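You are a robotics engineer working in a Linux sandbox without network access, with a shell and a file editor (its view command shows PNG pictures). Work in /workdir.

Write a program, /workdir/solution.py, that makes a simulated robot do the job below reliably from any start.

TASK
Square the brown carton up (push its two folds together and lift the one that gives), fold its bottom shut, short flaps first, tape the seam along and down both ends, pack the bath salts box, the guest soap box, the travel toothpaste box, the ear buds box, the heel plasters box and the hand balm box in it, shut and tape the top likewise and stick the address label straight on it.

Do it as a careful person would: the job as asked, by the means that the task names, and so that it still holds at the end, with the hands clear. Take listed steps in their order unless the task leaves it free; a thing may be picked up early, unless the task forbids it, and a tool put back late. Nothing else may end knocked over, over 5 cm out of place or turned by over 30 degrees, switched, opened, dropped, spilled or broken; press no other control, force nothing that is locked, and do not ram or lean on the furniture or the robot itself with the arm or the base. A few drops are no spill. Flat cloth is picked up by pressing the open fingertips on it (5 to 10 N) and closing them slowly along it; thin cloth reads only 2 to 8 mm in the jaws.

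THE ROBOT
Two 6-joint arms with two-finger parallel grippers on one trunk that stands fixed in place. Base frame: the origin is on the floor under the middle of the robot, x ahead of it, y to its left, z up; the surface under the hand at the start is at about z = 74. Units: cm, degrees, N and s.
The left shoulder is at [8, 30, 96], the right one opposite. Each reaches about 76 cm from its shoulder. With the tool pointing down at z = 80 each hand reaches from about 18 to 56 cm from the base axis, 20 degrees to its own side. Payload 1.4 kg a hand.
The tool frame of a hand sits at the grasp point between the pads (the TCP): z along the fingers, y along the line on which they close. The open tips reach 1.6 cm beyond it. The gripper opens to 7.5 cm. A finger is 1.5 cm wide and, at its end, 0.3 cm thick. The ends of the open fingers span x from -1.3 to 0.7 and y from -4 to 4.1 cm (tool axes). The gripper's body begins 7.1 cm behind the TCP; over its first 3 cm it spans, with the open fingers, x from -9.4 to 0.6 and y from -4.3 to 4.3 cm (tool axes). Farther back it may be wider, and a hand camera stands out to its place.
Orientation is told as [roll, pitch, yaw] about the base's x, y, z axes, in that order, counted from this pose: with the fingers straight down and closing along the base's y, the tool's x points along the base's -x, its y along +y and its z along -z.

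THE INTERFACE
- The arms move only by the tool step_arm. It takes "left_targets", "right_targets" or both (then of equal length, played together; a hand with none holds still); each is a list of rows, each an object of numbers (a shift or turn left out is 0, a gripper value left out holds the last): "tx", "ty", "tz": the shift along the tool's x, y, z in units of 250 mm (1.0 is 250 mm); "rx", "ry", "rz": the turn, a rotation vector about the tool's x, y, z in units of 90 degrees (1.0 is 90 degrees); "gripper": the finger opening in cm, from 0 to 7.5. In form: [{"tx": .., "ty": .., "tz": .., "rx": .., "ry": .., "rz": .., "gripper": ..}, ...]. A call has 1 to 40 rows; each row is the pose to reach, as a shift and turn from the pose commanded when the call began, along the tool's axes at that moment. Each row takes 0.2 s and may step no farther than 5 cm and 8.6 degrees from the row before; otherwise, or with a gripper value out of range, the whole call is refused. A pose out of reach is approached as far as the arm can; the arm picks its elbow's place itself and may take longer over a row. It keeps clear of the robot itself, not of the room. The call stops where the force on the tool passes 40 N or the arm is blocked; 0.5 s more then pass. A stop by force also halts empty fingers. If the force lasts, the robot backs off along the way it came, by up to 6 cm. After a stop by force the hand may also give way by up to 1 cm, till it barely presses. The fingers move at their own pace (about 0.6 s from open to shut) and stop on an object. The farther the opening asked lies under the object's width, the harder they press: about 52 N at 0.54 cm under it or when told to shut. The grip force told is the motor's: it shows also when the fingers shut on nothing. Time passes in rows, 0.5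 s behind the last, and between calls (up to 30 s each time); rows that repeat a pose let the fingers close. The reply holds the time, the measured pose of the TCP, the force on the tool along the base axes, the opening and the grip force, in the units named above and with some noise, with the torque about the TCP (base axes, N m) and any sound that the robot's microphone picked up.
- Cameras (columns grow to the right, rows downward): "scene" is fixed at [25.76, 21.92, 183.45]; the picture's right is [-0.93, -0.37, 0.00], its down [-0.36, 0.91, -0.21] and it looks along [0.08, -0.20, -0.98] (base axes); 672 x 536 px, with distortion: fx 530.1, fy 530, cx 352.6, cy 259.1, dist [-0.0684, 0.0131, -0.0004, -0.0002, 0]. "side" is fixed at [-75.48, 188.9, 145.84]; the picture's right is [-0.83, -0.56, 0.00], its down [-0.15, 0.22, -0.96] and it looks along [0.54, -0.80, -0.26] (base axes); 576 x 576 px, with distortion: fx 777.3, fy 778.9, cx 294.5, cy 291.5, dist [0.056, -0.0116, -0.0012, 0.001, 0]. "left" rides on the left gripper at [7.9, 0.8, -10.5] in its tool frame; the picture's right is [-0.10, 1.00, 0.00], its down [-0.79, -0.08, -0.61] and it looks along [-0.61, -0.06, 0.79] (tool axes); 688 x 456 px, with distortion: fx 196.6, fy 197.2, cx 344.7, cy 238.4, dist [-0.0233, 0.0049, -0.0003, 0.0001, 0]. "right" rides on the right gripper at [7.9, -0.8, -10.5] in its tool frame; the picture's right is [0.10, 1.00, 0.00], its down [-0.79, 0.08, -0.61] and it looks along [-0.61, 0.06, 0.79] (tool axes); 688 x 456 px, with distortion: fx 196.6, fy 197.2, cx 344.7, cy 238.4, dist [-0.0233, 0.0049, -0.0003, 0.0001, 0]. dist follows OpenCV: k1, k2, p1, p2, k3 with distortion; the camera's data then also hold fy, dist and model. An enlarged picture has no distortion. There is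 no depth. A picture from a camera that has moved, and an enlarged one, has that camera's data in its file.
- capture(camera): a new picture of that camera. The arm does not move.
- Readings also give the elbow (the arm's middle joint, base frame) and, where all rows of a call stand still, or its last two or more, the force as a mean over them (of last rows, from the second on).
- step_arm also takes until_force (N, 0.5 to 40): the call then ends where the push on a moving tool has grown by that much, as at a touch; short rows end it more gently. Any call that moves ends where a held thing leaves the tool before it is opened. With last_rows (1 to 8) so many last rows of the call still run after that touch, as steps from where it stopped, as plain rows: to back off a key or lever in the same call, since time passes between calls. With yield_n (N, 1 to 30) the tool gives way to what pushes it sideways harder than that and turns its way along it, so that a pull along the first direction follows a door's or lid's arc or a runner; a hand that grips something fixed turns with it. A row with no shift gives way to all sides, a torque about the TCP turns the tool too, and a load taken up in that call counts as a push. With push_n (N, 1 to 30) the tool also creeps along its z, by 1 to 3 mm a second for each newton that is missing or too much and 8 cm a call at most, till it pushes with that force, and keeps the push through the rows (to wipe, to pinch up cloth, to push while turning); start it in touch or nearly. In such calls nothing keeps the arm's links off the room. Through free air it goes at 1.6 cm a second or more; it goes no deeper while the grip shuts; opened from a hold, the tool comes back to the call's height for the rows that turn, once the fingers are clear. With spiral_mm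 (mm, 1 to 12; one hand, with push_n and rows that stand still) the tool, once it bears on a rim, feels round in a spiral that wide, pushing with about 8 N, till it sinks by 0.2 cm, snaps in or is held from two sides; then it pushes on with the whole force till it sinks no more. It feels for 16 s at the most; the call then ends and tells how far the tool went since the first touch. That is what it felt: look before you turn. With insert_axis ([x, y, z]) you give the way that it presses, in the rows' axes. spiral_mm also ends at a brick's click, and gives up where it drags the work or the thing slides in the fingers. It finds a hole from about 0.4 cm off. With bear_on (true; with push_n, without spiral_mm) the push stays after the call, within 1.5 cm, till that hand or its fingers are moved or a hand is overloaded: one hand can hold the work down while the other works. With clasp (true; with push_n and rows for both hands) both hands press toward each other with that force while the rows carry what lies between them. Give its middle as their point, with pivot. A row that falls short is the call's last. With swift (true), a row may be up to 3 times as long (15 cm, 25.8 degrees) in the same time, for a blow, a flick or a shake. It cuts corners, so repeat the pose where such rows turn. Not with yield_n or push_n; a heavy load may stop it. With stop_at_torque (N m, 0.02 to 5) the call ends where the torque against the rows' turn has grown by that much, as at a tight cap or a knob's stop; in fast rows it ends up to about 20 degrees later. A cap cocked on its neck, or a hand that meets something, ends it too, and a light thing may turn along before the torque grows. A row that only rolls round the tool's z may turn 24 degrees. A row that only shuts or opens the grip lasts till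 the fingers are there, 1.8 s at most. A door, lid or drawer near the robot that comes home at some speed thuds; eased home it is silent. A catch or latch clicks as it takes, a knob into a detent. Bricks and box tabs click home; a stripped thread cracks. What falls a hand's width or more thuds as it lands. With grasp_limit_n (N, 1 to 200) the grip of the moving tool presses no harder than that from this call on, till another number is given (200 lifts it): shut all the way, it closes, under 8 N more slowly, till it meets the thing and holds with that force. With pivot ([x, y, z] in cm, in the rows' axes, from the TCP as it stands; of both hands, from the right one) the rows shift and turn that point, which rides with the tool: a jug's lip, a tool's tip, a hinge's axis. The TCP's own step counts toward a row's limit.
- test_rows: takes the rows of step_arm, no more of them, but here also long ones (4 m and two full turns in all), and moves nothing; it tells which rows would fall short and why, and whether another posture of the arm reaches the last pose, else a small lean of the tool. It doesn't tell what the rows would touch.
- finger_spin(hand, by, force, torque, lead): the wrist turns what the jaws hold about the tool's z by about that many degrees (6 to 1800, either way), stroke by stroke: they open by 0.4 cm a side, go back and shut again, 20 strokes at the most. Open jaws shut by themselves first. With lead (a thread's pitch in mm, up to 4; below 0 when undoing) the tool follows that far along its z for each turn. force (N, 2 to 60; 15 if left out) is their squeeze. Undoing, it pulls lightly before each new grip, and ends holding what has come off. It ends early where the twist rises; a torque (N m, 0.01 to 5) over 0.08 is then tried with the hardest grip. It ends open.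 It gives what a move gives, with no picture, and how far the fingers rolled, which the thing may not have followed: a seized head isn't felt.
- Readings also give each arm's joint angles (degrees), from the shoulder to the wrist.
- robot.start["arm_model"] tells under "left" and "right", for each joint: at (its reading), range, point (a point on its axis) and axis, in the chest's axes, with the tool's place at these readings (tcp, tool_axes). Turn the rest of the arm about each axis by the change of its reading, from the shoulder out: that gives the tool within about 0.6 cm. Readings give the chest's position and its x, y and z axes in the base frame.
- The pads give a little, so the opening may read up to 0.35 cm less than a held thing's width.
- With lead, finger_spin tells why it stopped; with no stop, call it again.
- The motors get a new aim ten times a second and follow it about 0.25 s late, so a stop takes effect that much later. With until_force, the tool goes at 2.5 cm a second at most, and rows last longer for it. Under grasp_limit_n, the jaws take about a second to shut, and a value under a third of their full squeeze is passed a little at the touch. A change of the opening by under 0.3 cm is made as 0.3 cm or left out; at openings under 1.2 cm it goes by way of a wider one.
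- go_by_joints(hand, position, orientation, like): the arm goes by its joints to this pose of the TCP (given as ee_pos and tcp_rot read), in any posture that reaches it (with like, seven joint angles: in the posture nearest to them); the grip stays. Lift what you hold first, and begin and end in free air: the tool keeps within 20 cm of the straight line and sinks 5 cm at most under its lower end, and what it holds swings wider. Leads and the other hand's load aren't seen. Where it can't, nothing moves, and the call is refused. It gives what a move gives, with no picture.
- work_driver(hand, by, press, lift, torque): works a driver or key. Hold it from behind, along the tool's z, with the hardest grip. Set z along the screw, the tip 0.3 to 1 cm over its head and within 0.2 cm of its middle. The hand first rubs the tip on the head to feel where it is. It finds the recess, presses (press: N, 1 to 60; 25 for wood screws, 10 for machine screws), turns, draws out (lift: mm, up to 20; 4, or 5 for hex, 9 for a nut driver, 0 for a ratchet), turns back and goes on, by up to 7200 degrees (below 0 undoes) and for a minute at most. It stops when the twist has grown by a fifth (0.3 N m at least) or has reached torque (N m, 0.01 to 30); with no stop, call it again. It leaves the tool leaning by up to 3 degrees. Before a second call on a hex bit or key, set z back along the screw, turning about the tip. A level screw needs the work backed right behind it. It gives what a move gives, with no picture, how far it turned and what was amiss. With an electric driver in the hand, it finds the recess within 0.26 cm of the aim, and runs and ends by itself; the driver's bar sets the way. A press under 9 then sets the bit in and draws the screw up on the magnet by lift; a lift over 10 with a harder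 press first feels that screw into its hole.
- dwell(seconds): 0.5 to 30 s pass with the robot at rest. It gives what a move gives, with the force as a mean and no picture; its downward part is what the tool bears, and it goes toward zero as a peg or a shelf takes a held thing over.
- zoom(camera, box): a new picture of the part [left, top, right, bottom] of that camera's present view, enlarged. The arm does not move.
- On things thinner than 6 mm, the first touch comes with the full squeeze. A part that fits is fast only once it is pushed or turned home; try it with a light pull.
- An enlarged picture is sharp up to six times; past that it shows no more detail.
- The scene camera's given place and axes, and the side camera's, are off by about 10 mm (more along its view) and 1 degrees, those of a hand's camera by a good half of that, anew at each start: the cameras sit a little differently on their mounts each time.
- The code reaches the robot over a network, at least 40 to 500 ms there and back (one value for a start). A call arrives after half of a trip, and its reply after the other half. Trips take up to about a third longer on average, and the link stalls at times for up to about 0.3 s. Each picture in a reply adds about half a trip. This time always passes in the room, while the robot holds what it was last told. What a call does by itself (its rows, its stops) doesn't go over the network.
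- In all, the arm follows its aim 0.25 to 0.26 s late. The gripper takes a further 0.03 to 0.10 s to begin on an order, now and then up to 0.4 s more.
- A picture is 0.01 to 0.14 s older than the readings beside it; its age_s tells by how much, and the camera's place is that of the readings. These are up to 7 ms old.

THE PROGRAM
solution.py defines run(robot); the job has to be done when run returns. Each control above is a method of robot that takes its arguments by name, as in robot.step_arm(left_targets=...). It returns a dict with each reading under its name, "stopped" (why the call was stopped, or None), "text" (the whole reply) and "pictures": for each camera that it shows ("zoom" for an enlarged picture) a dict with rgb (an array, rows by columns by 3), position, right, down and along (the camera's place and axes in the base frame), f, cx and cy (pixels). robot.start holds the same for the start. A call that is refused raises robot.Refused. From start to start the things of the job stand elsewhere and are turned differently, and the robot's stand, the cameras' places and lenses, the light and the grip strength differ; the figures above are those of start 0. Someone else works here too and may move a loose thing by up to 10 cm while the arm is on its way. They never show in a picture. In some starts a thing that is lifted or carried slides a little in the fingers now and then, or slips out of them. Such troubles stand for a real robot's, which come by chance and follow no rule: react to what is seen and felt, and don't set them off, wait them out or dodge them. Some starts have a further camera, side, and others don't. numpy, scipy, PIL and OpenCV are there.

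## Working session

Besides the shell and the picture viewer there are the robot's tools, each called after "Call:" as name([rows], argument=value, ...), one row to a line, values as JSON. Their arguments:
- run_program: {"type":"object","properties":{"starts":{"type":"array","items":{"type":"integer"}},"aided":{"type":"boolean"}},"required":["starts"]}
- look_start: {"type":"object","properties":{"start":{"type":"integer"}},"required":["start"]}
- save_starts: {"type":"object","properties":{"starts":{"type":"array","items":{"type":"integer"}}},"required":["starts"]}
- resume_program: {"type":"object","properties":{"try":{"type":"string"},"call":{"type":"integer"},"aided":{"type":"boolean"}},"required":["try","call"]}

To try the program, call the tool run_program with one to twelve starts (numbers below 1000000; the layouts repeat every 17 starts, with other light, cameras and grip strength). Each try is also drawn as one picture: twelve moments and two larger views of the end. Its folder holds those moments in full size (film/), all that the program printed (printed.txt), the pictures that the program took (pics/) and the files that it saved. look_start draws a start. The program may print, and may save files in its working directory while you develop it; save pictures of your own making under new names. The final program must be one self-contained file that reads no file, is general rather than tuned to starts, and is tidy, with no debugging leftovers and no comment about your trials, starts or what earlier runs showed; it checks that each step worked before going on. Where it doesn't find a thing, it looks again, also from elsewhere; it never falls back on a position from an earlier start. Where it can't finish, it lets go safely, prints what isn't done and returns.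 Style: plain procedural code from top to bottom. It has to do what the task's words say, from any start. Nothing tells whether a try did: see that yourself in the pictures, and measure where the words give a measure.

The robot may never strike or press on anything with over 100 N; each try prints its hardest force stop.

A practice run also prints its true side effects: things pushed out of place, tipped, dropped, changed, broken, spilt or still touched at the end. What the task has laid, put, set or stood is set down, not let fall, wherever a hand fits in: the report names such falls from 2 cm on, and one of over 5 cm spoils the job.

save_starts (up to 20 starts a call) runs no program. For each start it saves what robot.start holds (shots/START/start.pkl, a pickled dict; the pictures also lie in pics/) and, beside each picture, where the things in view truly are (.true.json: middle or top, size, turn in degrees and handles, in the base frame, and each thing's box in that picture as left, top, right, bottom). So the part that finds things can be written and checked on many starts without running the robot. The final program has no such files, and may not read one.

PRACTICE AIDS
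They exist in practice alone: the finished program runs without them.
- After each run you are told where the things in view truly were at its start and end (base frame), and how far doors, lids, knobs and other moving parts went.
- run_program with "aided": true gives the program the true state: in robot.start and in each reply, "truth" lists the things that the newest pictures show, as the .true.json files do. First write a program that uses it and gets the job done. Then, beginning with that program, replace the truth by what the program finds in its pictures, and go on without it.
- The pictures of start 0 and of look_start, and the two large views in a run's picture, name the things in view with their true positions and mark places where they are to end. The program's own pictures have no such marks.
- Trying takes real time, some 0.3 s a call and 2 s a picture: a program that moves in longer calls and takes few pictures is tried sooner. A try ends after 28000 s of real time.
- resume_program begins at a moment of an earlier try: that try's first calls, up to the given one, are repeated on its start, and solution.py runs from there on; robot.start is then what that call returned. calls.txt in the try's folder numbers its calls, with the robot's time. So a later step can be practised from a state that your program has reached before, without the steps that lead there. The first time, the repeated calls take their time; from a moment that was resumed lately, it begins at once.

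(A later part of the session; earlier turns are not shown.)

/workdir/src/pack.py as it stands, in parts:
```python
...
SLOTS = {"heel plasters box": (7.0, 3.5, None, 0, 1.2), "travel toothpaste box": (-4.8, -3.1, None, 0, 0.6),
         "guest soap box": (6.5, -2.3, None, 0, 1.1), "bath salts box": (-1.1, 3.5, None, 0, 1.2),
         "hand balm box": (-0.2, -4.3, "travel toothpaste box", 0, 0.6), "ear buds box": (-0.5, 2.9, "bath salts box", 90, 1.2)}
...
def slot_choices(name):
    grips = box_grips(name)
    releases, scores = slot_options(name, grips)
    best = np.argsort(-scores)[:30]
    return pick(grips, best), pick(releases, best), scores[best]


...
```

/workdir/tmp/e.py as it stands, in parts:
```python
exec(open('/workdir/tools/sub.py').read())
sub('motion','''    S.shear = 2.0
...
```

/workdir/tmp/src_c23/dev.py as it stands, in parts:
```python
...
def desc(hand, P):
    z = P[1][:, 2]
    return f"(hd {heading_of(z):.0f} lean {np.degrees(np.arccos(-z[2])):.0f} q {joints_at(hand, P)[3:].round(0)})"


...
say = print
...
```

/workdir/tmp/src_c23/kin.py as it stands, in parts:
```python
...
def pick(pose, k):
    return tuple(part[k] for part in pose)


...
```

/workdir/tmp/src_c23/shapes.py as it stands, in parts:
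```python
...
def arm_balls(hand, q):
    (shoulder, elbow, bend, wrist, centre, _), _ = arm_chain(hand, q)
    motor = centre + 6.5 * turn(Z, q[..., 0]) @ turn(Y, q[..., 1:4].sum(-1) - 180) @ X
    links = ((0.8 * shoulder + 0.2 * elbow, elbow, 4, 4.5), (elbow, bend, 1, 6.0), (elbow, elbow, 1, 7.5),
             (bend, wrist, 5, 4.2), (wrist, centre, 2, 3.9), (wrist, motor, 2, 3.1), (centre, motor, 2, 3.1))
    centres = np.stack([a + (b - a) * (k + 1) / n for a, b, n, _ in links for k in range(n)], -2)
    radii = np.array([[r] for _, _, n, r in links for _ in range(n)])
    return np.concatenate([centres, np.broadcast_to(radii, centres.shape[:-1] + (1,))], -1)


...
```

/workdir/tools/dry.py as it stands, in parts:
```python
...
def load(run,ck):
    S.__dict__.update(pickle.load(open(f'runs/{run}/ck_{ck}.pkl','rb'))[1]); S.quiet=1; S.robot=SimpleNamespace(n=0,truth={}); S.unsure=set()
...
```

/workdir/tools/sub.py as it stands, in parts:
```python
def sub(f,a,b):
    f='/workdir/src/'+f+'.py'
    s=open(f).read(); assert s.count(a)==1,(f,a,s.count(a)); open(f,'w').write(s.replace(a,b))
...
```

```bash
cd /workdir; cat src/plan.py src/job.py; cat tools/dry.py; grep -n "def press_down" -A32 src/*.py | head -80; grep -n "def ease_off" -A12 src/*.py
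```

```text
# ---------------------------------------------------------------- planning

PARK = {hand: (vec(15, 58 * SIDE[hand], 100), aim(70 * SIDE[hand], 30)) for hand in HANDS}
WATCH = np.array([40.0, 10, 112, 70, 47, -87])
JOINT_SWEEP = np.array([1.0, 1.0, 0.8, 0.45, 0.35, 0.25])


def orientations():
    """Tool axes spread evenly over all that do not point upward."""
    rings = [(heading, lean) for lean in range(0, 85, 12)
             for heading in np.linspace(0, 360, 1 + int(30 * cos_sin(lean)[1]), endpoint=False)]
    return np.array([aim(heading, lean, heading + np.arange(0, 360, 15.0)) for heading, lean in rings]).reshape(-1, 3, 3)


ORIENTATIONS = orientations()


def room(*without):
    """The blocks of everything that stands about, but for the things named."""
    return [TABLE_TOP, STAND, MAST] + [one for name, blocks in S.blocks.items() if name not in without for one in blocks]


def riding(hand, opening=None):
    """The balls of a hand and of what it carries, in its own frame."""
    return np.vstack([hand_balls(gap(hand) if opening is None else opening), S.carried.get(hand, np.zeros((0, 4)))])


def arm_now(hand):
    return body_balls(hand, where(hand), riding(hand))


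def margin(hand, pose, local, blocks, neighbour=None):
    """How much room poses leave: to the joints' ends (a cm for six degrees), to blocks and to other balls."""
    result = np.array(slack(hand, pose) / 6)
    fine = result > 0
    if fine.any():
        balls = body_balls(hand, [np.broadcast_to(pose[0], fine.shape + (3,))[fine],
                                  np.broadcast_to(pose[1], fine.shape + (3, 3))[fine]], local)
        free = clearance(balls, blocks)
        if neighbour is not None:
            free = np.minimum(free, apart(balls, neighbour) - 1.0)
        result[fine] = np.minimum(result[fine], free)
    return np.where(fine, result, result - 5)


def smoothest(hand, stages):
    """From options (poses and their margins) for each stage of a move, the series that has room and turns least."""
    cost, last, trail = None, None, []
    for poses, margins in stages:
        own = np.maximum(2.0 - margins, 0) ** 2 + 20 * np.maximum(0.3 - margins, 0)
        kept = np.argsort(own)[:1500]
        q = joints_at(hand, pick(poses, kept))[:, 3:] / 30
        before = None
        if last is None:
            cost = own[kept]
        else:
            way = (q * q).sum(1)[:, None] + (last * last).sum(1) - 2 * q @ last.T
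            total = cost + way + way ** 2
            before = total.argmin(1)
            cost = total.min(1) + own[kept]
        trail.append((kept, before))
        last = q
    k, chosen = cost.argmin(), []
    for kept, before in reversed(trail):
        chosen.insert(0, kept[k])
        k = None if before is None else before[k]
    return [pick(poses, k) for (poses, _), k in zip(stages, chosen)], min(m[k] for (_, m), k in zip(stages, chosen))


def route(a, b, clear):
    """Joint angles that lead from a to b through free air: two trees of ways grow till they meet."""
    def span(p, q):
        return abs((q - p) * JOINT_SWEEP).sum(-1)

    def steps(p, q, size=2.5):
        return np.linspace(p, q, 2 + int(span(p, q) / size))[1:]

    def grow(tree, q):
        way = tree[np.argmin(span(np.array([way[-1] for way in tree]), q))]
        line = steps(way[-1], q)
        free = np.argmin(np.r_[clear(line), False])
        if free:
            tree.append(way + [line[-1 if free == len(line) else free * 2 // 3]])
        return free == len(line)

    def shortened(way):
        points, corners = [q for pair in zip(way, way[1:]) for q in steps(*pair, 12.0)], way[:1]
        while points:
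            k = next((k for k in range(len(points) - 1, 0, -1) if clear(steps(corners[-1], points[k])).all()), 0)
            corners, points = corners + [points[k]], points[k + 1:]
        return corners

    rng, trees = np.random.default_rng(0), [[[a]], [[b]]]
    for k in range(500):
        own, opposite = trees[k % 2], trees[1 - k % 2]
        if grow(own, opposite[-1][-1]):
            return shortened(shortened(trees[1][-1] + trees[0][-1][-2::-1])[::-1])[1:]
        samples = own[rng.integers(len(own))][-1] + rng.normal(0, rng.choice((4, 10, 22)), (12, 6)) / np.sqrt(JOINT_SWEEP)
        samples = np.clip(samples, JOINT_LOW + 4, JOINT_HIGH - 4)
        for q in samples[clear(samples)][:2]:
            grow(own, q)
    return []


def go(hand, pose, without=()):
    """Go to a pose by the joints, keeping clear of the room and of the other arm."""
    require(slack(hand, pose) > -2, "a place is out of reach")
    blocks, local = room(*without), riding(hand)
    neighbour = arm_now(other(hand))
    ends = np.array([joints_at(hand, aimed(hand)), joints_at(hand, pose)])

    def distance(q):
        balls = body_balls(hand, pose_at(hand, q), local)
        return np.minimum(clearance(balls, blocks), apart(balls, neighbour) - 1.0)

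    def clear(q):
        near_ends = at_ends + 0.15 * abs((q[:, None] - ends) * JOINT_SWEEP).sum(-1)
        return (distance(q) >= np.minimum(wanted, near_ends.min(1))) & (slack(hand, pose_at(hand, q)) > least_slack)

    at_ends, least_slack = distance(ends) - 0.3, min(-3, slack(hand, pose_at(hand, ends[0])) - 1)
    for wanted in (2.0, 1.3, 0.7, 0.1):
        corners = [ends[0]] + route(*ends, clear)
        if corners[1:]:
            break
    require(corners[1:], "the arm finds no free way")
    path = [pose_at(hand, q) for a, b in zip(corners, corners[1:]) for q in np.linspace(a, b, 2 + int(abs(b - a).max() / 4))[1:]]
    move(**{hand: path[:-1] + [pose]}, step=4.0, swing=7.5)
    if hand in S.unsure:
        reset_aim(hand)


def park(*hands):
    for hand in hands:
        go(hand, PARK[hand])


def posture(hand, q):
    """A hand's pose at joint angles that are told for the left arm."""
    return forward(hand, q * np.where(np.isin(range(6), (0, 4, 5)), SIDE[hand], 1))


def stand_by(*hands):
    """Wait beside the work, with the hand's camera on it."""
    for hand in hands:
        go(hand, posture(hand, WATCH))


def lift(by, *hands, step=2.0):
    move(**{hand: [shifted(aimed(hand)[:2], by)] for hand in hands}, step=step)


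def backed_off(pose, by=4.5):
    return pose[0] - by * pose[1][..., 2], pose[1]


def way_out(hand, pose, local, blocks, way, far_enough):
    """Poses that take a hand out of a tight place, each where it has most room."""
    rng, path = np.random.default_rng(0), [pose[:2]]
    shifts, spins = np.cross(rng.normal(0, 0.45, (300, 3)), way), rng.normal(0, 0.055, (300, 3))
    while not far_enough(path[-1]) and len(path) < 30:
        options = path[-1][0] + 1.2 * way + shifts, from_rotvec(spins) @ path[-1][1]
        margins = margin(hand, options, local, blocks, arm_now(other(hand)))
        path.append(pick(options, np.argmax(np.minimum(margins, 2.5) - 0.1 * norm(shifts) - norm(spins))))
    return path


def draw_back(hand):
    """Take a hand away from whatever it may touch."""
    start, local, blocks = where(hand), riding(hand), room()

    def free(pose):
        return norm(pose[0] - start[0]) > 3 and clearance(moved(local, pose), blocks) > 2.5

    paths = [way_out(hand, start, local, blocks, unit(up * Z - start[1][:, 2]), free)[:14] for up in (0.1, 1.0, 10.0)]
    best = max(paths, key=lambda path: sum(min(margin(hand, pose, local, blocks), 2.0) - 2.2 for pose in path))
    move(**{hand: list(itertools.takewhile(lambda pose: slack(hand, pose) > -3, best))}, step=1.2)


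def first_good(options, judge, enough=1.5):
    """The first option whose margin is enough, or else the one with the best."""
    judged = []
    for option in options:
        judged.append((judge(option), option))
        if judged[-1][0] >= enough:
            break
    dbg('first_good', len(judged), max(one[0] for one in judged))
    return max(judged, key=lambda one: one[0])[1]


# ---------------------------------------------------------------- the job

def keep_watch():
    """Look anew at whatever no longer seems to lie where it was."""
    view = shoot("scene")[0]
    for name in ("gun", *SLOTS):
        if name in S.pose and name not in S.packed:
            quality, in_sight = likeness([without_others(view, name)], name)[:, 0]
            if in_sight > 0.3 and quality < 0.38:
                relocate(name)


def clear_table():
    for _ in range(2):
        keep_watch()
        for name in sorted(SLOTS, key=lambda name: -abs(S.pose[name][0][1] + 7)):
            if in_the_way(name):
                move_aside(name)


def facing_up():
    """1 if the carton's top is up, -1 if its bottom is, 0 if it lies on a wall."""
    return round(S.pose["carton"][1][2, 2])


def stand_upside_down():
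    if facing_up() == 0:
        raise_carton("bottom", UPSIDE_DOWN_SPOTS)
        stand_by("left")
        track()
    require(facing_up() == -1, "the carton does not stand on its top")


def set_square():
    carry_by_short_flaps("bottom", spot_pose(UPSIDE_DOWN_SPOTS[0], "bottom"))
    stand_by(*HANDS)
    track()
    require(abs(S.shear - 90) < 9, "the carton is not square")


def fold_long_flaps(end):
    if not shut_enough(end):
        S.bench = seam_spot(end)
        slide_carton(end, S.bench)
        break_long_flaps(end)
    look_at_flaps(LONG_FACES, end)
    require(shut_enough(end), "the long flaps stand too far open")


def turn_over():
    if facing_up() == -1:
        lay_on_side(LYING_SPOTS)
        stand_by("right")
        track()
    if facing_up() == 0:
        raise_carton("top", UPRIGHT_SPOTS)
        stand_by("left")
        track()
    require(facing_up() == 1, "the carton does not stand upright")
    slide_carton("top", spot_pose(PACKING_SPOT, "top"))
    look_at_flaps(SHORT_FACES, "top")


def shut_short_top_flaps():
    for name in SLOTS:
        forget(name)
    fold_short_flaps("top")


def put_label_on():
    if "feeder" not in S.blocks:
        take_label()
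    if "left" in S.held:
        stick_label()
    check_label()


STEPS = [("find the things", survey), ("lay the tape gun ready", turn_gun), ("make room", clear_table), ("square the carton up", square_up),
         ("stand the carton on its top", stand_upside_down), ("set the carton square", set_square),
         ("fold the short bottom flaps", fold_short_flaps, "bottom"), ("fold the long bottom flaps", fold_long_flaps, "bottom"),
         ("tape the bottom", tape_seam, "bottom"), ("turn the carton over", turn_over),
         *((f"pack the {name}", pack_box, name) for name in SLOTS),
         ("fold the short top flaps", shut_short_top_flaps), ("fold the long top flaps", fold_long_flaps, "top"),
         ("tape the top", tape_seam, "top"), ("stick the label on", put_label_on), ("put the tape gun back", return_gun)]


def release(hand):
    """After a mishap: note what has slipped out of a hand, let go of a pinched flap and draw the hand back."""
    if S.held.get(hand, "label") != "label" and gap(hand) < 1.2:
        empty_hand(hand)
        fingers(**{hand: 3.0}, grasp_limit_n=200)
    elif hand not in S.held and S.now[hand + "_grip_force"] > 5 and gap(hand) > 0.1:
        fingers(**{hand: min(gap(hand) + 2.5, 7.5)}, grasp_limit_n=200)
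    if clearance(moved(riding(hand), where(hand)), room()) < 2.5:
        draw_back(hand)


def put_back(hand):
    """Set what a hand holds down where it was taken from, and stand by."""
    name = S.held.get(hand)
    if name == "gun":
        lay_gun(S.former[name])
    elif name in SLOTS:
        set_box_down(hand, S.taken_at, S.former[name])
    stand_by(hand)


def take_stock():
    if S.seen:
        track()
        for name in ("gun", *SLOTS):
            if name not in S.pose and name not in S.packed:
                search(name)
        keep_watch()


def worked(step, *details):
    try:
        step(*details)
        return True
    except Exception as trouble:
        dbg(trouble_text(trouble))
        print(f"Trouble: {trouble}")
        return False


def recover():
    for step, *details in [(rest, 1.0)] + [(step, hand) for step in (release, put_back) for hand in HANDS[::-1]] + [(take_stock,)]:
        worked(step, *details)


def attempt(step, *details):
    """Do a step; after a mishap, get the hands free, look at things anew and try again."""
    for _ in range(5):
        if worked(step, *details):
            return True
        recover()
    return False


def run(robot):
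    begin(robot)
    begin_seeing()
    for k, (_, step, *details) in enumerate(STEPS):
        if not attempt(step, *details):
            print("Not done: " + "; ".join(what for what, *_ in STEPS[k:]))
            if S.home and step is not return_gun:
                attempt(return_gun)
            return
    print("The parcel is packed, taped and labelled.")
exec(open('/workdir/tools/lib.py').read())
TRAIL=[]
def play(rows, grip=None, **options):
    for row in rows:
        for h,p in row.items():
            S.sent[h]=p; S.now[h+'_ee_pos']=p[0]; S.now[h+'_tcp_rot']=Rotation.from_matrix(p[1]@TOOL_DOWN).as_euler('xyz',degrees=True)
            TRAIL.append((h,where(h)))
    for h,o in (grip or {}).items(): S.now[h+'_finger_gap']=o
    S.sounds=[]
def load(run,ck):
    S.__dict__.update(pickle.load(open(f'runs/{run}/ck_{ck}.pkl','rb'))[1]); S.quiet=1; S.robot=SimpleNamespace(n=0,truth={}); S.unsure=set()
def recs(path):
    d=pickle.load(open(path,'rb')); S.__dict__.update(d['prior']); S.quiet=1; S.robot=SimpleNamespace(truth={}); S.__dict__.setdefault('wide',{}); out=[]
    for r in d['rec']:
        S.now=r['now']; out.append(_make_view(r['camera'],dict(r['pic'],rgb=cv2.imdecode(r['pic']['rgb'],1))))
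    return out,d
src/turn.py:105:def press_down(spots, beside, force):
src/turn.py-106-    """Hold the carton down with the left fingertips, clear of the right hand at some poses, and of where the motors aim."""
src/turn.py-107-    rival = np.vstack([body_balls("right", shifted(pose, up * Z), hand_balls(3.0)) + (0, 0, 0, 1)
src/turn.py-108-                       for pose in beside for up in (0, force / 3.5)])
src/turn.py-109-    press, least = first_good([best_touch("left", spot, Z, rival) for spot in spots], lambda plan: plan[1])
src/turn.py-110-    dbg('press', least, desc('left', press))
src/turn.py-111-    fingers(left=0)
src/turn.py-112-    go("left", shifted(press, 3 * Z))
src/turn.py-113-    move([press, with_tip(press, -force * Z)], step=0.8)
src/turn.py-114-    return press
src/turn.py-115-
src/turn.py-116-
src/turn.py-117-def ease_off(press):
src/turn.py-118-    move([press, shifted(press, 4 * Z)], step=1.0)
src/turn.py-119-    stand_by("left")
src/turn.py-120-
src/turn.py-121-
src/turn.py-122-def lay_on_side(spots):
src/turn.py-123-    def raising():
src/turn.py-124-        return max(plan_raise("top", *spot)[0] for spot in UPRIGHT_SPOTS[::3])
src/turn.py-125-
src/turn.py-126-    def judge(spot):
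src/turn.py-127-        least, _, poses, _ = plan_laying(*spot)
src/turn.py-128-        return min(least, supposing(poses[-1], raising)) if least > 0 else least
src/turn.py-129-
src/turn.py-130-    spot = first_good(spots, judge, 1.3)
src/turn.py-131-    least, grip, poses, leaving = plan_laying(*spot)
src/turn.py-132-    pinch, inward = compose(poses[0], grip), -seam_direction()
src/turn.py-133-    far = outward(faces_for_hands(LONG_FACES)["left"])
src/turn.py-134-    dbg('lay', spot, least)
src/turn.py-135-    fingers(right=3.0)
src/turn.py-136-    go("right", shifted(pinch, -4.5 * inward + Z))
src/turn.py-137-    press = press_down([roller_spot(-1, ROLLER_RADIUS - 0.5) + 5 * far], [shifted(pinch, by * inward) for by in (-4, 3)], 22)
src/turn.py:117:def ease_off(press):
src/turn.py-118-    move([press, shifted(press, 4 * Z)], step=1.0)
src/turn.py-119-    stand_by("left")
src/turn.py-120-
src/turn.py-121-
src/turn.py-122-def lay_on_side(spots):
src/turn.py-123-    def raising():
src/turn.py-124-        return max(plan_raise("top", *spot)[0] for spot in UPRIGHT_SPOTS[::3])
src/turn.py-125-
src/turn.py-126-    def judge(spot):
src/turn.py-127-        least, _, poses, _ = plan_laying(*spot)
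src/turn.py-128-        return min(least, supposing(poses[-1], raising)) if least > 0 else least
src/turn.py-129-
```

```bash
cd /workdir; cat src/kin.py | sed -n 95,172p; grep -n "def best_touch" -A22 src/*.py; grep -n "def roller_spot" -A12 src/*.py; cat tools/sub.py; ls runs | tail -14; ls runs/132_start138
```

```text
def point_of(pose, point):
    return pose[0] + apply(pose[1], point)


def shifted(pose, by):
    return (pose[0] + by, *pose[1:])


def grid(*ranges):
    """One array for each range, which together hold all their combinations."""
    return [part.ravel().astype(float) for part in np.meshgrid(*ranges)]


def pick(pose, k):
    return tuple(part[k] for part in pose)


def rpy(roll, pitch, yaw):
    return turn(Z, yaw) @ turn(Y, pitch) @ turn(X, roll) @ TOOL_DOWN


def tool(along, closing):
    """Tool axes with the fingers along one direction and closing along the other."""
    z = unit(along)
    y = unit(closing - z * (z * closing).sum(-1, keepdims=True))
    return axes_of(np.cross(y, z), y, z)


def aim(heading, lean, roll=0.0):
    """Tool axes leaning from straight down toward a heading, rolled about the fingers."""
    return turn(Z, heading) @ turn(Y, -lean) @ TOOL_DOWN @ turn(Z, roll)


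def arm_base(hand):
    return np.array([6.0, 30.0 * SIDE[hand], 96.0])


def arm_chain(hand, q):
    """Places of shoulder, elbow, bend of the forearm, wrist, wrist centre and TCP, and the tool's axes."""
    q = np.moveaxis(q, -1, 0)
    A = turn(Z, q[0])
    fore, last = A @ turn(Y, q[1] + q[2] - 90), A @ turn(Y, q[1] + q[2] + q[3] - 180)
    shoulder = arm_base(hand) + A @ (2.0 * X)
    elbow = shoulder + A @ turn(Y, q[1]) @ (26.4 * Z)
    wrist = elbow + fore @ (24.5 * X + 6.0 * Z)
    centre = wrist - last @ (7.4 * Z)
    R = last @ turn(X, -q[4]) @ turn(Z, -q[5]) @ TOOL_DOWN
    return [shoulder, elbow, elbow + fore @ (6.0 * X + 6.0 * Z), wrist, centre, centre + R @ WRIST_TO_TCP], R


def forward(hand, q):
    points, R = arm_chain(hand, q)
    return points[-1], R


def inverse(hand, p, R):
    """Joint angles for a pose of the TCP; the stretched arm's where it is too far."""
    c = p - R @ WRIST_TO_TCP - arm_base(hand)
    heading = heading_of(c)
    M = turn(Z, -heading) @ R @ TOOL_DOWN
    pitch = np.arctan2(M[..., 0, 2], M[..., 2, 2])
    swing = np.arcsin(np.clip(M[..., 1, 2], -1, 1))
    roll = np.arctan2(-M[..., 1, 0], M[..., 1, 1])
    r = norm(c[..., :2]) - 2.0 + 7.4 * np.sin(pitch)
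    h = c[..., 2] + 7.4 * np.cos(pitch)
    upper, fore = 26.4, math.hypot(24.5, 6.0)
    bend = np.arccos(np.clip((r * r + h * h - upper ** 2 - fore ** 2) / (2 * upper * fore), -1, 1))
    lift = np.arctan2(r, h) - np.arctan2(fore * np.sin(bend), upper + fore * np.cos(bend))
    elbow = bend + math.atan2(6.0, 24.5)
    return np.degrees(vec(np.radians(heading), lift, elbow, pitch + math.pi - lift - elbow, swing, roll))


def jacobian(hand, q):
    """Rows for the six joints: the TCP's way (m) and turn for a radian of each."""
    (shoulder, elbow, _, wrist, centre, p), R = arm_chain(hand, q)
    A = turn(Z, q[0])
    axes = np.array([Z, A @ Y, A @ Y, A @ Y, -A @ turn(Y, q[1] + q[2] + q[3] - 180) @ X, R @ Z])
    return np.hstack([np.cross(axes, p - np.array([arm_base(hand), shoulder, elbow, wrist, centre, centre])) / 100, axes])
src/fold.py:67:def best_touch(hand, spot, normal, rival, shifts=()):
src/fold.py-68-    """The pose that presses most squarely on a spot of the carton and leaves room, also for these shifts, and its margin."""
src/fold.py-69-    poses, margins = touches(hand, spot, normal, room(), room(*CARTON_PARTS), rival)
src/fold.py-70-    margins = np.minimum.reduce([margins] + [slack(hand, shifted(poses, by)) / 6 for by in (4 * normal, *shifts)])
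src/fold.py-71-    k = np.argmax(np.minimum(margins, 2.0) - poses[1][:, :, 2] @ normal)
src/fold.py-72-    return pick(poses, k), margins[k]
src/fold.py-73-
src/fold.py-74-
src/fold.py-75-def ghost(spot, out):
src/fold.py-76-    """Balls about where a hand will be that reaches for a spot from outside and above."""
src/fold.py-77-    return np.array([(*(spot + d * unit(out + 1.5 * Z)), d / 3) for d in (1, 4, 8, 12)])
src/fold.py-78-
src/fold.py-79-
src/fold.py-80-def push_flap(hand, face, end, path, tip, holding):
src/fold.py-81-    """Fold a flap as hard as it takes, while the other hand backs the light carton."""
src/fold.py-82-    helper, out = other(hand), outward(face)
src/fold.py-83-    push, held = 4.0 if face in SHORT_FACES else 6.0, where(helper)[0]
src/fold.py-84-    for pose, angle in zip(path[1:], BREAK_ANGLES[1:]):
src/fold.py-85-        normal = flap_spot(face, end, angle)[1]
src/fold.py-86-        for _ in range(4):
src/fold.py-87-            move(**{hand: [with_tip(pose, -push * normal, tip)], helper: [with_tip(holding, push * (normal @ out) * out)]}, step=1.0)
src/fold.py-88-            slid = (where(helper)[0] - held) @ out
src/fold.py-89-            lag = (point_of(where(hand), tip) - point_of(pose, tip) - slid * out) @ normal + 0.08 * push
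src/tape.py:98:def roller_spot(along, down):
src/tape.py-99-    """The roller's middle when it lies at a distance along the seam and below its place on top of the carton."""
src/tape.py-100-    return S.pose["carton"][0] + along * seam_direction() + (HIGH + WALL / 2 + ROLLER_RADIUS - down) * Z
src/tape.py-101-
src/tape.py-102-
src/tape.py-103-def rolling(along, down, tilt, push=np.zeros(3)):
src/tape.py-104-    """The right hand's pose with the gun's roller at a place on the seam, where it exerts a force."""
src/tape.py-105-    grip = S.grip.get("right", TAPING_GRIP)
src/tape.py-106-    return placed(roller_spot(along, down), gun_axes(seam_direction(), tilt) @ grip[1], point_of(invert(grip), ROLLER), push)
src/tape.py-107-
src/tape.py-108-
src/tape.py-109-def hand_with_gun():
src/tape.py-110-    return np.vstack([hand_balls(2.2), moved(GUN_BALLS, invert(TAPING_GRIP))])
def sub(f,a,b):
    f='/workdir/src/'+f+'.py'
    s=open(f).read(); assert s.count(a)==1,(f,a,s.count(a)); open(f,'w').write(s.replace(a,b))
def redef(f,name,new):
    import re
    f='/workdir/src/'+f+'.py'; s=open(f).read()
    m=list(re.finditer(r'^def %s\(.*?(?=\n\n\n|\n\Z)'%name,s,flags=re.S|re.M)); assert len(m)==1,(name,len(m))
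    open(f,'w').write(s[:m[0].start()]+new.strip('\n')+s[m[0].end():] if new else s[:m[0].start()]+s[m[0].end()+3:])
131_start213
131_start214
132_start106
132_start134
132_start135
132_start137
132_start138
132_start139
132_start149
132_start150
132_start205
132_start208
132_start209
132_start214
calls.txt
ck_01.pkl
ck_02.pkl
ck_03.pkl
ck_04.pkl
ck_05.pkl
ck_06.pkl
ck_07.pkl
ck_08.pkl
ck_09.pkl
ck_10.pkl
ck_11.pkl
ck_12.pkl
ck_13.pkl
ck_14.pkl
ck_15.pkl
ck_16.pkl
ck_17.pkl
ck_18.pkl
ck_19.pkl
ck_20.pkl
ck_21.pkl
ck_end.pkl
film
film.png
log.txt
pics
printed.txt
rec_0066_relocate.pkl
rec_0070_relocate.pkl
rec_0082_relocate.pkl
rec_0085_relocate.pkl
rec_0100_relocate.pkl
rec_0102_relocate.pkl
rec_0118_relocate.pkl
rec_0121_relocate.pkl
rec_0138_relocate.pkl
rec_0141_relocate.pkl
rec_0149_track.pkl
rec_0155_relocate.pkl
rec_0170_relocate.pkl
rec_0174_track.pkl
rec_0183_track.pkl
rec_0191_track.pkl
rec_0200_track.pkl
rec_0218_track.pkl
rec_0227_track.pkl
rec_0238_track.pkl
rec_0244_track.pkl
rec_0254_track.pkl
rec_0261_track.pkl
rec_0272_track.pkl
rec_0279_track.pkl
rec_0311_track.pkl
rec_0326_track.pkl
rec_0332_track.pkl
rec_0342_track.pkl
rec_0349_track.pkl
rec_0383_track.pkl
rec_0388_track.pkl
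rec_0390_relocate.pkl
rec_0394_relocate.pkl
rec_0401_hand.pkl
rec_0403_track.pkl
rec_0445_track.pkl
rec_0486_track.pkl
rec_0491_track.pkl
rec_0501_track.pkl
rec_0507_track.pkl
rec_0517_track.pkl
rec_0522_track.pkl
rec_0525_relocate.pkl
rec_0539_relocate.pkl
rec_0549_relocate.pkl
rec_0556_track.pkl
rec_0560_relocate.pkl
rec_0570_hand.pkl
rec_0579_track.pkl
rec_0582_relocate.pkl
rec_0587_relocate.pkl
rec_0598_relocate.pkl
rec_0607_hand.pkl
rec_0617_track.pkl
rec_0621_relocate.pkl
rec_0636_relocate.pkl
rec_0645_hand.pkl
rec_0653_track.pkl
rec_0657_relocate.pkl
rec_0673_relocate.pkl
rec_0684_hand.pkl
rec_0692_track.pkl
rec_0695_relocate.pkl
rec_0711_relocate.pkl
rec_0721_hand.pkl
rec_0730_track.pkl
rec_0733_relocate.pkl
rec_0741_track.pkl
rec_0743_relocate.pkl
rec_0759_relocate.pkl
rec_0769_hand.pkl
rec_0778_track.pkl
rec_0786_track.pkl
rec_0817_track.pkl
rec_0832_track.pkl
rec_0838_track.pkl
rec_0848_track.pkl
rec_0854_track.pkl
rec_0864_track.pkl
rec_0871_track.pkl
rec_0907_track.pkl
rec_0912_track.pkl
rec_0914_relocate.pkl
rec_0918_relocate.pkl
rec_0925_hand.pkl
rec_0927_track.pkl
rec_0969_track.pkl
rec_0982_relocate.pkl
rec_0987_relocate.pkl
rec_1023_track.pkl
rec_1028_relocate.pkl
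rec_1033_relocate.pkl
rec_1044_relocate.pkl
s_0408.png
s_0450_endleft.png
s_0456_endright.png
s_0932.png
s_0973_endleft.png
s_0978_endright.png
s_9999.png
solution.py
```

```bash
cd /workdir; cat src/motion.py
```

```text
# ---------------------------------------------------------------- moving the arms

class State:
    """What the program knows: the robot, its last readings and what has been measured."""


S = State()


class Trouble(Exception):
    """A step did not work."""


def require(condition, complaint):
    if not condition:
        raise Trouble(complaint)


def begin(robot):
    S.robot = robot
    S.now = robot.start
    S.flaw = {hand: np.zeros(18) for hand in HANDS}
    S.sent = {hand: read_pose(hand) for hand in HANDS}
    S.lead = {hand: np.zeros(6) for hand in HANDS}
    S.unsure, S.packed, S.awkward = set(), set(), set()
    S.goal, S.load, S.held, S.grip, S.carried, S.pose, S.blocks, S.flaps = ({} for _ in range(8))
    S.shear, S.sounds, S.home, S.seen, S.on_the_way = 2.0, [], None, None, None


def other(hand):
    return HANDS[hand == "left"]


def read_pose(hand):
    return np.array(S.now[hand + "_ee_pos"], float), rpy(*S.now[hand + "_tcp_rot"])


def sag(q):
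    """How far the arm's weight bends the joints beyond their readings."""
    upper, fore, last = np.radians(np.moveaxis(np.cumsum(q[..., 1:4], -1), -1, 0))
    swing = np.radians(q[..., 4])
    return vec(0, 0.49 * np.sin(upper) + 0.37 * np.sin(fore - 0.24), 0, 0.64 * np.sin(last), 0.47 * np.cos(last) * np.sin(swing), 0)


def true_base(hand, flaw):
    """A flaw holds six joint offsets, the camera mount's shift and turn, and the arm base's; the base's told place
    makes up for most of what the offsets would shift a hand that points down."""
    return arm_base(hand) + flaw[12:15] + 0.43 * (flaw[2] + flaw[3]) * X, from_rotvec(np.radians(flaw[15:18] - 0.9 * Y))


def pose_at(hand, q, flaw=None):
    """Where the tool truly is at these joint readings."""
    flaw = S.flaw[hand] if flaw is None else flaw
    (p, R), (base, tilt) = forward(hand, q + sag(q) + flaw[:6]), true_base(hand, flaw)
    return base + (p - arm_base(hand)) @ tilt.T, tilt @ R


def joints_at(hand, pose):
    """The joint readings that put the tool truly at this pose."""
    base, tilt = true_base(hand, S.flaw[hand])
    q = inverse(hand, arm_base(hand) + (pose[0] - base) @ tilt, tilt.T @ pose[1]) - S.flaw[hand][:6]
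    return q - sag(q)


def wrench(push, lever):
    return np.r_[push, np.cross(lever, push) / 100]


def placed(point, R, offset, push=np.zeros(3)):
    """The pose that puts a point riding with the tool at a place, where it exerts a force."""
    return point - R @ offset, R, wrench(push, R @ offset)


def joints_to_send(hand, pose):
    """The joint angles to ask for a true pose; its third part, if any, is a force and torque to exert there."""
    q = joints_at(hand, pose)
    effort = pose[2] if len(pose) > 2 else np.zeros(6)
    if hand in S.load:
        weight, centre = S.load[hand]
        effort = effort + wrench(weight * Z, pose[1] @ centre)
    return q + np.degrees(jacobian(hand, q) @ effort / JOINT_STIFFNESS)


def joint_slack(q):
    """Degrees left before the nearest joint's end; below zero where a pose is out of reach."""
    return np.minimum(q - JOINT_LOW, JOINT_HIGH - q).min(-1)


def slack(hand, pose):
    return joint_slack(joints_at(hand, pose))


def where(hand):
    return pose_at(hand, inverse(hand, *read_pose(hand)))


def aimed(hand):
    return S.goal.get(hand) or pose_at(hand, inverse(hand, *S.sent[hand]))


def falls_short(hand):
    return aimed(hand)[0] - where(hand)[0]


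def gap(hand):
    return S.now[hand + "_finger_gap"]


def between(a, b, t):
    """The pose a fraction t of the way from pose a to pose b."""
    push = sum(share * pose[2] for share, pose in ((1 - t, a), (t, b)) if len(pose) > 2)
    return a[0] + t * (b[0] - a[0]), a[1] @ from_rotvec(t * rotvec(a[1].T @ b[1])), push + np.zeros(6)


def rows_between(pairs, step, swing):
    """How many rows it takes to get from the first to the second pose of all these pairs."""
    count = max(max(norm(b[0] - a[0]) / step, angle_between(a[1], b[1]) / swing) for a, b in pairs)
    return max(1, math.ceil(count - 1e-6))


def as_row(origin, pose):
    shift = origin[1].T @ (pose[0] - origin[0]) / 25.0
    spin = rotvec(origin[1].T @ pose[1]) / (math.pi / 2)
    return dict(zip(("tx", "ty", "tz", "rx", "ry", "rz"), map(float, (*shift, *spin))))


def move(left=None, right=None, step=2.0, swing=6.0, grip=None, hold=0, **options):
    """Lead the hands through lists of true poses.

    Each joint's aim runs ahead by what its friction would hold it back."""
    paths = {hand: path for hand, path in (("left", left), ("right", right)) if path}
    require(paths and all(slack(hand, pose) > -4 for hand, path in paths.items() for pose in path), "a place is out of reach")
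    last = {hand: aimed(hand) for hand in paths}
    joints = {hand: joints_to_send(hand, last[hand]) for hand in paths}
    rows = []
    for k in range(max(len(path) for path in paths.values())):
        goal = {hand: path[min(k, len(path) - 1)] for hand, path in paths.items()}
        count = rows_between([(forward(h, joints[h]), forward(h, joints_to_send(h, goal[h]))) for h in paths], step, swing)
        for i in range(count):
            rows.append({})
            for hand in paths:
                q = joints_to_send(hand, between(last[hand], goal[hand], (i + 1) / count))
                S.lead[hand] = np.clip(S.lead[hand] + 2 * (q - joints[hand]), -JOINT_LAG, JOINT_LAG)
                joints[hand], rows[-1][hand] = q, forward(hand, q + S.lead[hand])
        last = goal
    S.goal.update(last)
    play(rows + rows[-1:] * hold, grip, **options)


def play(rows, grip=None, **options):
    """Send rows of poses, as the motors read them, in as few calls as they allow."""
    hands, queue, S.sounds = list(rows[0]), [], []
    for before, row in zip([S.sent] + rows, rows):
        count = rows_between([(before[hand], row[hand]) for hand in hands], 4.8, 8.3)
        queue += [{hand: between(before[hand], row[hand], (i + 1) / count)[:2] for hand in hands} for i in range(count)]
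    while queue:
        part = list(itertools.takewhile(lambda row: all(angle_between(S.sent[h][1], row[h][1]) < 150 for h in hands), queue[:40]))
        queue = queue[len(part):]
        call = {hand + "_targets": [as_row(S.sent[hand], row[hand]) for row in part] for hand in hands}
        for hand, opening in (grip or {}).items():
            call[hand + "_targets"][0]["gripper"] = float(opening)
        S.now = S.robot.step_arm(**call, **options)
        S.sounds += re.findall(r"\w+", S.now.get("heard") or "")
        misses = [float(cm) + float(degrees) / 4 for cm, degrees in re.findall(r"short by ([\d.]+) cm and ([\d.]+) deg", S.now["text"])]
        if misses:
            S.unsure.update(hands)
        if S.now["stopped"] or max(misses, default=0) > 2.5:
            for hand in hands:
                way = [S.sent[hand]] + [row[hand] for row in part]
                S.sent[hand] = read_pose(hand) if "the measured one" in S.now["text"] else nearest_on(way, read_pose(hand))
                S.goal.pop(hand, None)
                S.unsure.add(hand)
            raise Trouble("a move was stopped")
        S.sent.update(part[-1])


def reset_aim(hand):
    """After a stop it is not known just where the motors aim; in free air, tell them anew."""
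    p, R = S.sent[hand]
    angles = Rotation.from_matrix(R @ TOOL_DOWN).as_euler("xyz", degrees=True)
    try:
        S.now = S.robot.go_by_joints(hand=hand, position=list(map(float, p)), orientation=list(map(float, angles)))
        S.unsure.discard(hand)
    except S.robot.Refused:
        pass


def nearest_on(path, pose):
    """The pose on a path that lies nearest to the given one."""
    options = [between(a, b, t)[:2] for a, b in zip(path, path[1:]) for t in np.linspace(0, 1, 11)]
    return min(options, key=lambda o: norm(o[0] - pose[0]) + 0.1 * angle_between(o[1], pose[1]))


def fingers(rows=4, **openings):
    """Open or shut the fingers; their jolt at a touch can stop the call, and then they are told once more."""
    options = {key: openings.pop(key) for key in list(openings) if key not in HANDS}
    try:
        play([{hand: S.sent[hand] for hand in openings}] * rows, openings, **options)
    except Trouble:
        play([{hand: S.sent[hand] for hand in openings}] * rows, openings, **options)


def rest(seconds=0.5):
    S.now = S.robot.dwell(seconds=seconds)


def settle(tolerance=0.15, **goals):
    """Make up for what the soft joints fall short of these poses, in free air."""
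    for _ in range(3):
        paths = {}
        for hand, goal in goals.items():
            p, R = where(hand)
            if norm(goal[0] - p) > tolerance or angle_between(goal[1], R) > 6 * tolerance:
                sent = aimed(hand)
                paths[hand] = [(sent[0] + 0.7 * (goal[0] - p), from_rotvec(0.7 * rotvec(goal[1] @ R.T)) @ sent[1])]
        if not paths:
            return
        move(**paths)
```

```bash
cd /workdir; export OMP_NUM_THREADS=1; rm -rf tmp/src_c24; cp -r src tmp/src_c24; cat tools/lib.py; cat > tmp/slots.py <<'E'
exec(open('/workdir/tools/dry.py').read())
for run in ('132_start138','132_start137','132_start106'):
    for k,name in enumerate(SLOTS):
        load(run,10+k)
        g,r,s=slot_choices(name)
        say(run,name,np.round(s[[0,5,29]],2),np.round(g[0][0],1),desc('right',pick(r,0)))
E
python3 tmp/slots.py
python3 - <<'E'
exec(open('/workdir/tools/sub.py').read())
sub('shapes','''    links = ((0.8''','''    corner = centre + 1.38 * (motor - centre) - 0.32 * (wrist - centre)
    links = ((0.8''')
sub('shapes','''(centre, motor, 2, 3.1))''','''(centre, motor, 2, 3.1), (motor, corner, 1, 1.1))''')
E
python3 tmp/slots.py
```

```text
import os
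os.chdir('/workdir')
_src=''.join(open(f'src/{p}.py').read() for p in open('src/ORDER').read().split())+open('src/dev.py').read()
exec(compile(_src,'lib','exec'))
S.flaw={h:np.zeros(18) for h in HANDS}; S.goal,S.load,S.carried,S.pose,S.blocks,S.flaps,S.held,S.grip=({} for _ in range(8))

def sheet(ims,cols,h=400,out='/workdir/tmp/a.png'):
    from PIL import Image
    ims=[np.clip(i,0,255).astype(np.uint8) for i in ims]
    ims=[cv2.resize(i,(int(i.shape[1]*h/i.shape[0]),h),interpolation=cv2.INTER_AREA) for i in ims]
    w=max(i.shape[1] for i in ims); ims=[np.pad(i,((0,0),(0,w-i.shape[1]),(0,0))) for i in ims]
    ims+=[ims[0]*0]*(-len(ims)%cols)
    Image.fromarray(np.vstack([np.hstack(ims[k:k+cols]) for k in range(0,len(ims),cols)])).save(out)
132_start138 heel plasters box [ 0.51  0.2  -0.69] [-0.5  0.   0.9] (hd -42 lean 46 q [ 6. 40. 90.])
132_start138 travel toothpaste box [ 0.01 -0.26 -1.17] [-0.3  0.   1.2] (hd 124 lean 36 q [ 49. -37. -95.])
132_start138 guest soap box [-0.16 -0.25 -0.73] [-1.1  0.   1.3] (hd -73 lean 36 q [45. 35. 89.])
132_start138 bath salts box [ 0.31 -0.19 -1.09] [-0.8  0.   2.2] (hd 61 lean 22 q [ 21. -17.  79.])
132_start138 hand balm box [ 1.5   1.48 -0.04] [-0.  -0.2  2.2] (hd 0 lean 0 q [48. -2. -3.])
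132_start138 ear buds box [ 0.26 -0.46 -1.42] [-2.4  0.   1.9] (hd 27 lean 24 q [21. -3. -2.])
132_start137 heel plasters box [ 0.41  0.18 -0.69] [-0.5  0.   0.9] (hd -43 lean 46 q [ 4. 41. 90.])
132_start137 travel toothpaste box [ 0.02 -0.24 -1.14] [-0.3  0.   1.2] (hd 124 lean 36 q [ 47. -37. -95.])
132_start137 guest soap box [ 0.1  -0.25 -0.73] [-1.1  0.   1.3] (hd -74 lean 36 q [44. 35. 91.])
132_start137 bath salts box [ 0.31 -0.17 -1.09] [-0.8  0.   2.2] (hd 61 lean 22 q [ 19. -17.  79.])
132_start137 hand balm box [ 1.5   1.48 -0.03] [-0.  -0.2  2.2] (hd 0 lean 0 q [46. -1. -2.])
132_start137 ear buds box [ 0.26 -0.46 -1.42] [-2.4  0.   1.9] (hd 27 lean 24 q [19. -3. -2.])
132_start106 heel plasters box [ 0.51 -0.04 -1.17] [-1.1  0.   1. ] (hd -39 lean 41 q [15. 34. 87.])
132_start106 travel toothpaste box [-0.21 -0.52 -1.31] [ 2.1 -0.   1.5] (hd 124 lean 18 q [ 52. -19. -91.])
132_start106 guest soap box [-0.23 -0.56 -0.99] [-1.7  0.   1.5] (hd -75 lean 24 q [51. 24. 86.])
132_start106 bath salts box [ 0.31 -0.19 -1.1 ] [-0.8  0.   2.2] (hd 56 lean 22 q [ 28. -16.  81.])
132_start106 hand balm box [ 1.5   1.48 -0.15] [-0.  -0.2  2.2] (hd 0 lean 0 q [57. -1. -0.])
132_start106 ear buds box [ 0.26 -0.46 -1.42] [-2.4  0.   1.9] (hd 22 lean 24 q [28. -1.  0.])
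132_start138 heel plasters box [ 0.51 -0.02 -0.75] [-0.5  0.   0.9] (hd -42 lean 46 q [ 6. 40. 90.])
132_start138 travel toothpaste box [-0.   -0.26 -1.18] [1.7 0.  1.6] (hd 134 lean 19 q [ 48. -18.  78.])
132_start138 guest soap box [-0.21 -0.38 -0.79] [-1.   0.   1.4] (hd -70 lean 30 q [40. 29. 86.])
132_start138 bath salts box [ 0.31 -0.19 -1.09] [-0.8  0.   2.2] (hd 61 lean 22 q [ 21. -17.  79.])
132_start138 hand balm box [ 1.5   1.48 -0.15] [-0.  -0.2  2.2] (hd 0 lean 0 q [48. -2. -3.])
132_start138 ear buds box [ 0.26 -0.46 -1.42] [-2.4  0.   1.9] (hd 27 lean 24 q [21. -3. -2.])
132_start137 heel plasters box [ 0.41  0.07 -0.75] [-0.5  0.   0.9] (hd -43 lean 46 q [ 4. 41. 90.])
132_start137 travel toothpaste box [-0.   -0.24 -1.14] [1.7 0.  1.6] (hd 134 lean 19 q [ 46. -17.  78.])
132_start137 guest soap box [-0.18 -0.26 -0.77] [-1.   0.   1.4] (hd -76 lean 31 q [44. 29. 88.])
132_start137 bath salts box [ 0.31 -0.17 -1.09] [-0.8  0.   2.2] (hd 61 lean 22 q [ 19. -17.  79.])
132_start137 hand balm box [ 1.5   1.48 -0.13] [-0.  -0.2  2.2] (hd 0 lean 0 q [46. -1. -2.])
132_start137 ear buds box [ 0.26 -0.46 -1.42] [-2.4  0.   1.9] (hd 27 lean 24 q [19. -3. -2.])
132_start106 heel plasters box [ 0.15 -0.35 -1.52] [-1.1  0.   1. ] (hd -36 lean 42 q [ 9. 34. 87.])
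132_start106 travel toothpaste box [-0.48 -0.55 -1.31] [ 0.8 -0.   1.4] (hd 115 lean 24 q [ 47. -25. -92.])
132_start106 guest soap box [-0.53 -0.86 -1.07] [-2.4  0.   1.6] (hd -77 lean 18 q [52. 18. 85.])
132_start106 bath salts box [ 0.31 -0.19 -1.1 ] [-0.8  0.   2.2] (hd 56 lean 22 q [ 28. -16.  81.])
132_start106 hand balm box [ 1.5   1.48 -0.18] [-0.  -0.2  2.2] (hd 0 lean 0 q [57. -1. -0.])
132_start106 ear buds box [ 0.26 -0.46 -1.42] [-2.4  0.   1.9] (hd 22 lean 24 q [28. -1.  0.])
```

```bash
cd /workdir; for d in runs/12[5-8]_* runs/130_* runs/132_*; do [ -f $d/log.txt ] || continue; awk -v d=$d '/pack travel toothpaste/{l=$0; f=1} f&&/hand off/{match(l,/\(hd[^)]*\)$/); s=substr(l,RSTART); match($0,/hand off.*/); print substr(d,6), s, substr($0,RSTART); f=0}' $d/log.txt; done | awk '{print}' | sort -k5,5n | cut -c1-110
```

```text
132_start106 (hd 124 lean 18 q [ 52. -19. -91.]) hand off [-0.  -0.3 -0.2]
132_start208 (hd 125 lean 18 q [ 52. -19. -91.]) hand off [-0.2  0.1  0. ]
132_start135 (hd 123 lean 24 q [ 46. -26. -91.]) hand off [-0.1 -0.2 -0.2]
132_start209 (hd 122 lean 24 q [ 49. -25. -93.]) hand off [-0.  -0.2  0.1]
132_start214 (hd 129 lean 25 q [ 52. -24. -90.]) hand off [-0.1 -0.1  0.1]
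132_start134 (hd 124 lean 36 q [ 47. -35. -96.]) hand off [2.3 0.9 1.1]
132_start137 (hd 124 lean 36 q [ 47. -37. -95.]) hand off [2.3 0.9 1. ]
132_start138 (hd 124 lean 36 q [ 49. -37. -95.]) hand off [ 0.  -0.1 -0.1]
132_start139 (hd 120 lean 36 q [  48.  -37. -104.]) hand off [-0.1  0.  -0.1]
132_start149 (hd 120 lean 36 q [ 48. -37. -99.]) hand off [ 0.  -0.2 -0.3]
132_start150 (hd 124 lean 36 q [ 49. -36. -94.]) hand off [ 0.  -0.1 -0. ]
132_start205 (hd 124 lean 36 q [ 47. -37. -95.]) hand off [2.5 1.1 0.9]
```

```bash
cd /workdir; for d in runs/1[12]*_* runs/130_*; do [ -f $d/printed.txt ] || continue; awk -v d=$d '/pack travel toothpaste/{l=$0; f=1} f&&/hand off/{match(l,/\(hd[^)]*\)$/); s=substr(l,RSTART); match($0,/hand off.*/); print substr(d,6), s, substr($0,RSTART); f=0}' $d/printed.txt; done | sort -k5,5n | cut -c1-110
```

```text
(no output)
```

```bash
cd /workdir; ls -d runs/12* runs/130* | tr '\n' ' ' | cut -c1-1500; grep -l "pack travel" runs/*/printed.txt | wc -l; grep -h "pack travel" runs/*/printed.txt | tail -3; grep -h "hand off" runs/*/printed.txt | tail -3
```

```text
runs/120_start36 runs/120_start46 runs/120_start51 runs/120_start55 runs/120_start61 runs/120_start69 runs/120_start71 runs/120_start73 runs/120_start75 runs/120_start77 runs/121_start68 runs/121_start70 runs/121_start72 runs/121_start74 runs/121_start76 runs/121_start78 runs/121_start80 runs/121_start81 runs/121_start82 runs/121_start83 runs/121_start90 runs/121_start94 runs/122_start103 runs/122_start104 runs/122_start105 runs/122_start106 runs/122_start107 runs/122_start109 runs/122_start110 runs/122_start113 runs/122_start114 runs/122_start115 runs/122_start116 runs/122_start118 runs/123_start106 runs/123_start109 runs/123_start110 runs/123_start113 runs/123_start118 runs/124_start105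 runs/124_start106 runs/124_start107 runs/124_start118 runs/124_start119 runs/124_start120 runs/124_start121 runs/124_start125 runs/124_start126 runs/124_start127 runs/124_start130 runs/124_start131 runs/125_start106 runs/126_start106 runs/127_start106 runs/128_start106 runs/129_start204 runs/129_start205 runs/129_start206 runs/129_start207 runs/129_start208 runs/129_start209 runs/129_start210 runs/129_start211 runs/129_start212 runs/129_start213 runs/129_start214 runs/129_start215 runs/130_start132 runs/130_start133 runs/130_start134 runs/130_start205 runs/130_start208 runs/130_start209 runs/130_start212 runs/130_start213 runs/130_start214 
4
pack travel toothpaste box 1.0 -0.3 [-1.94  0.    1.52] (hd 0 lean 12 q [54.  8. 46.]) (hd -98 lean 14 q [54. 12. 81.])
pack travel toothpaste box 1.0 0.1 [ 3.2  -0.    1.57] (hd -1 lean 6 q [60.  4. 47.]) (hd 160 lean 8 q [ 52.  -7. -87.])
518 pack travel toothpaste box 1.0 0.2 [ 3.2 -0.   1.6] (hd -61 lean 6 q [ 60.   5. 105.]) (hd 159 lean 8 q [ 54.  -7. -88.])
```

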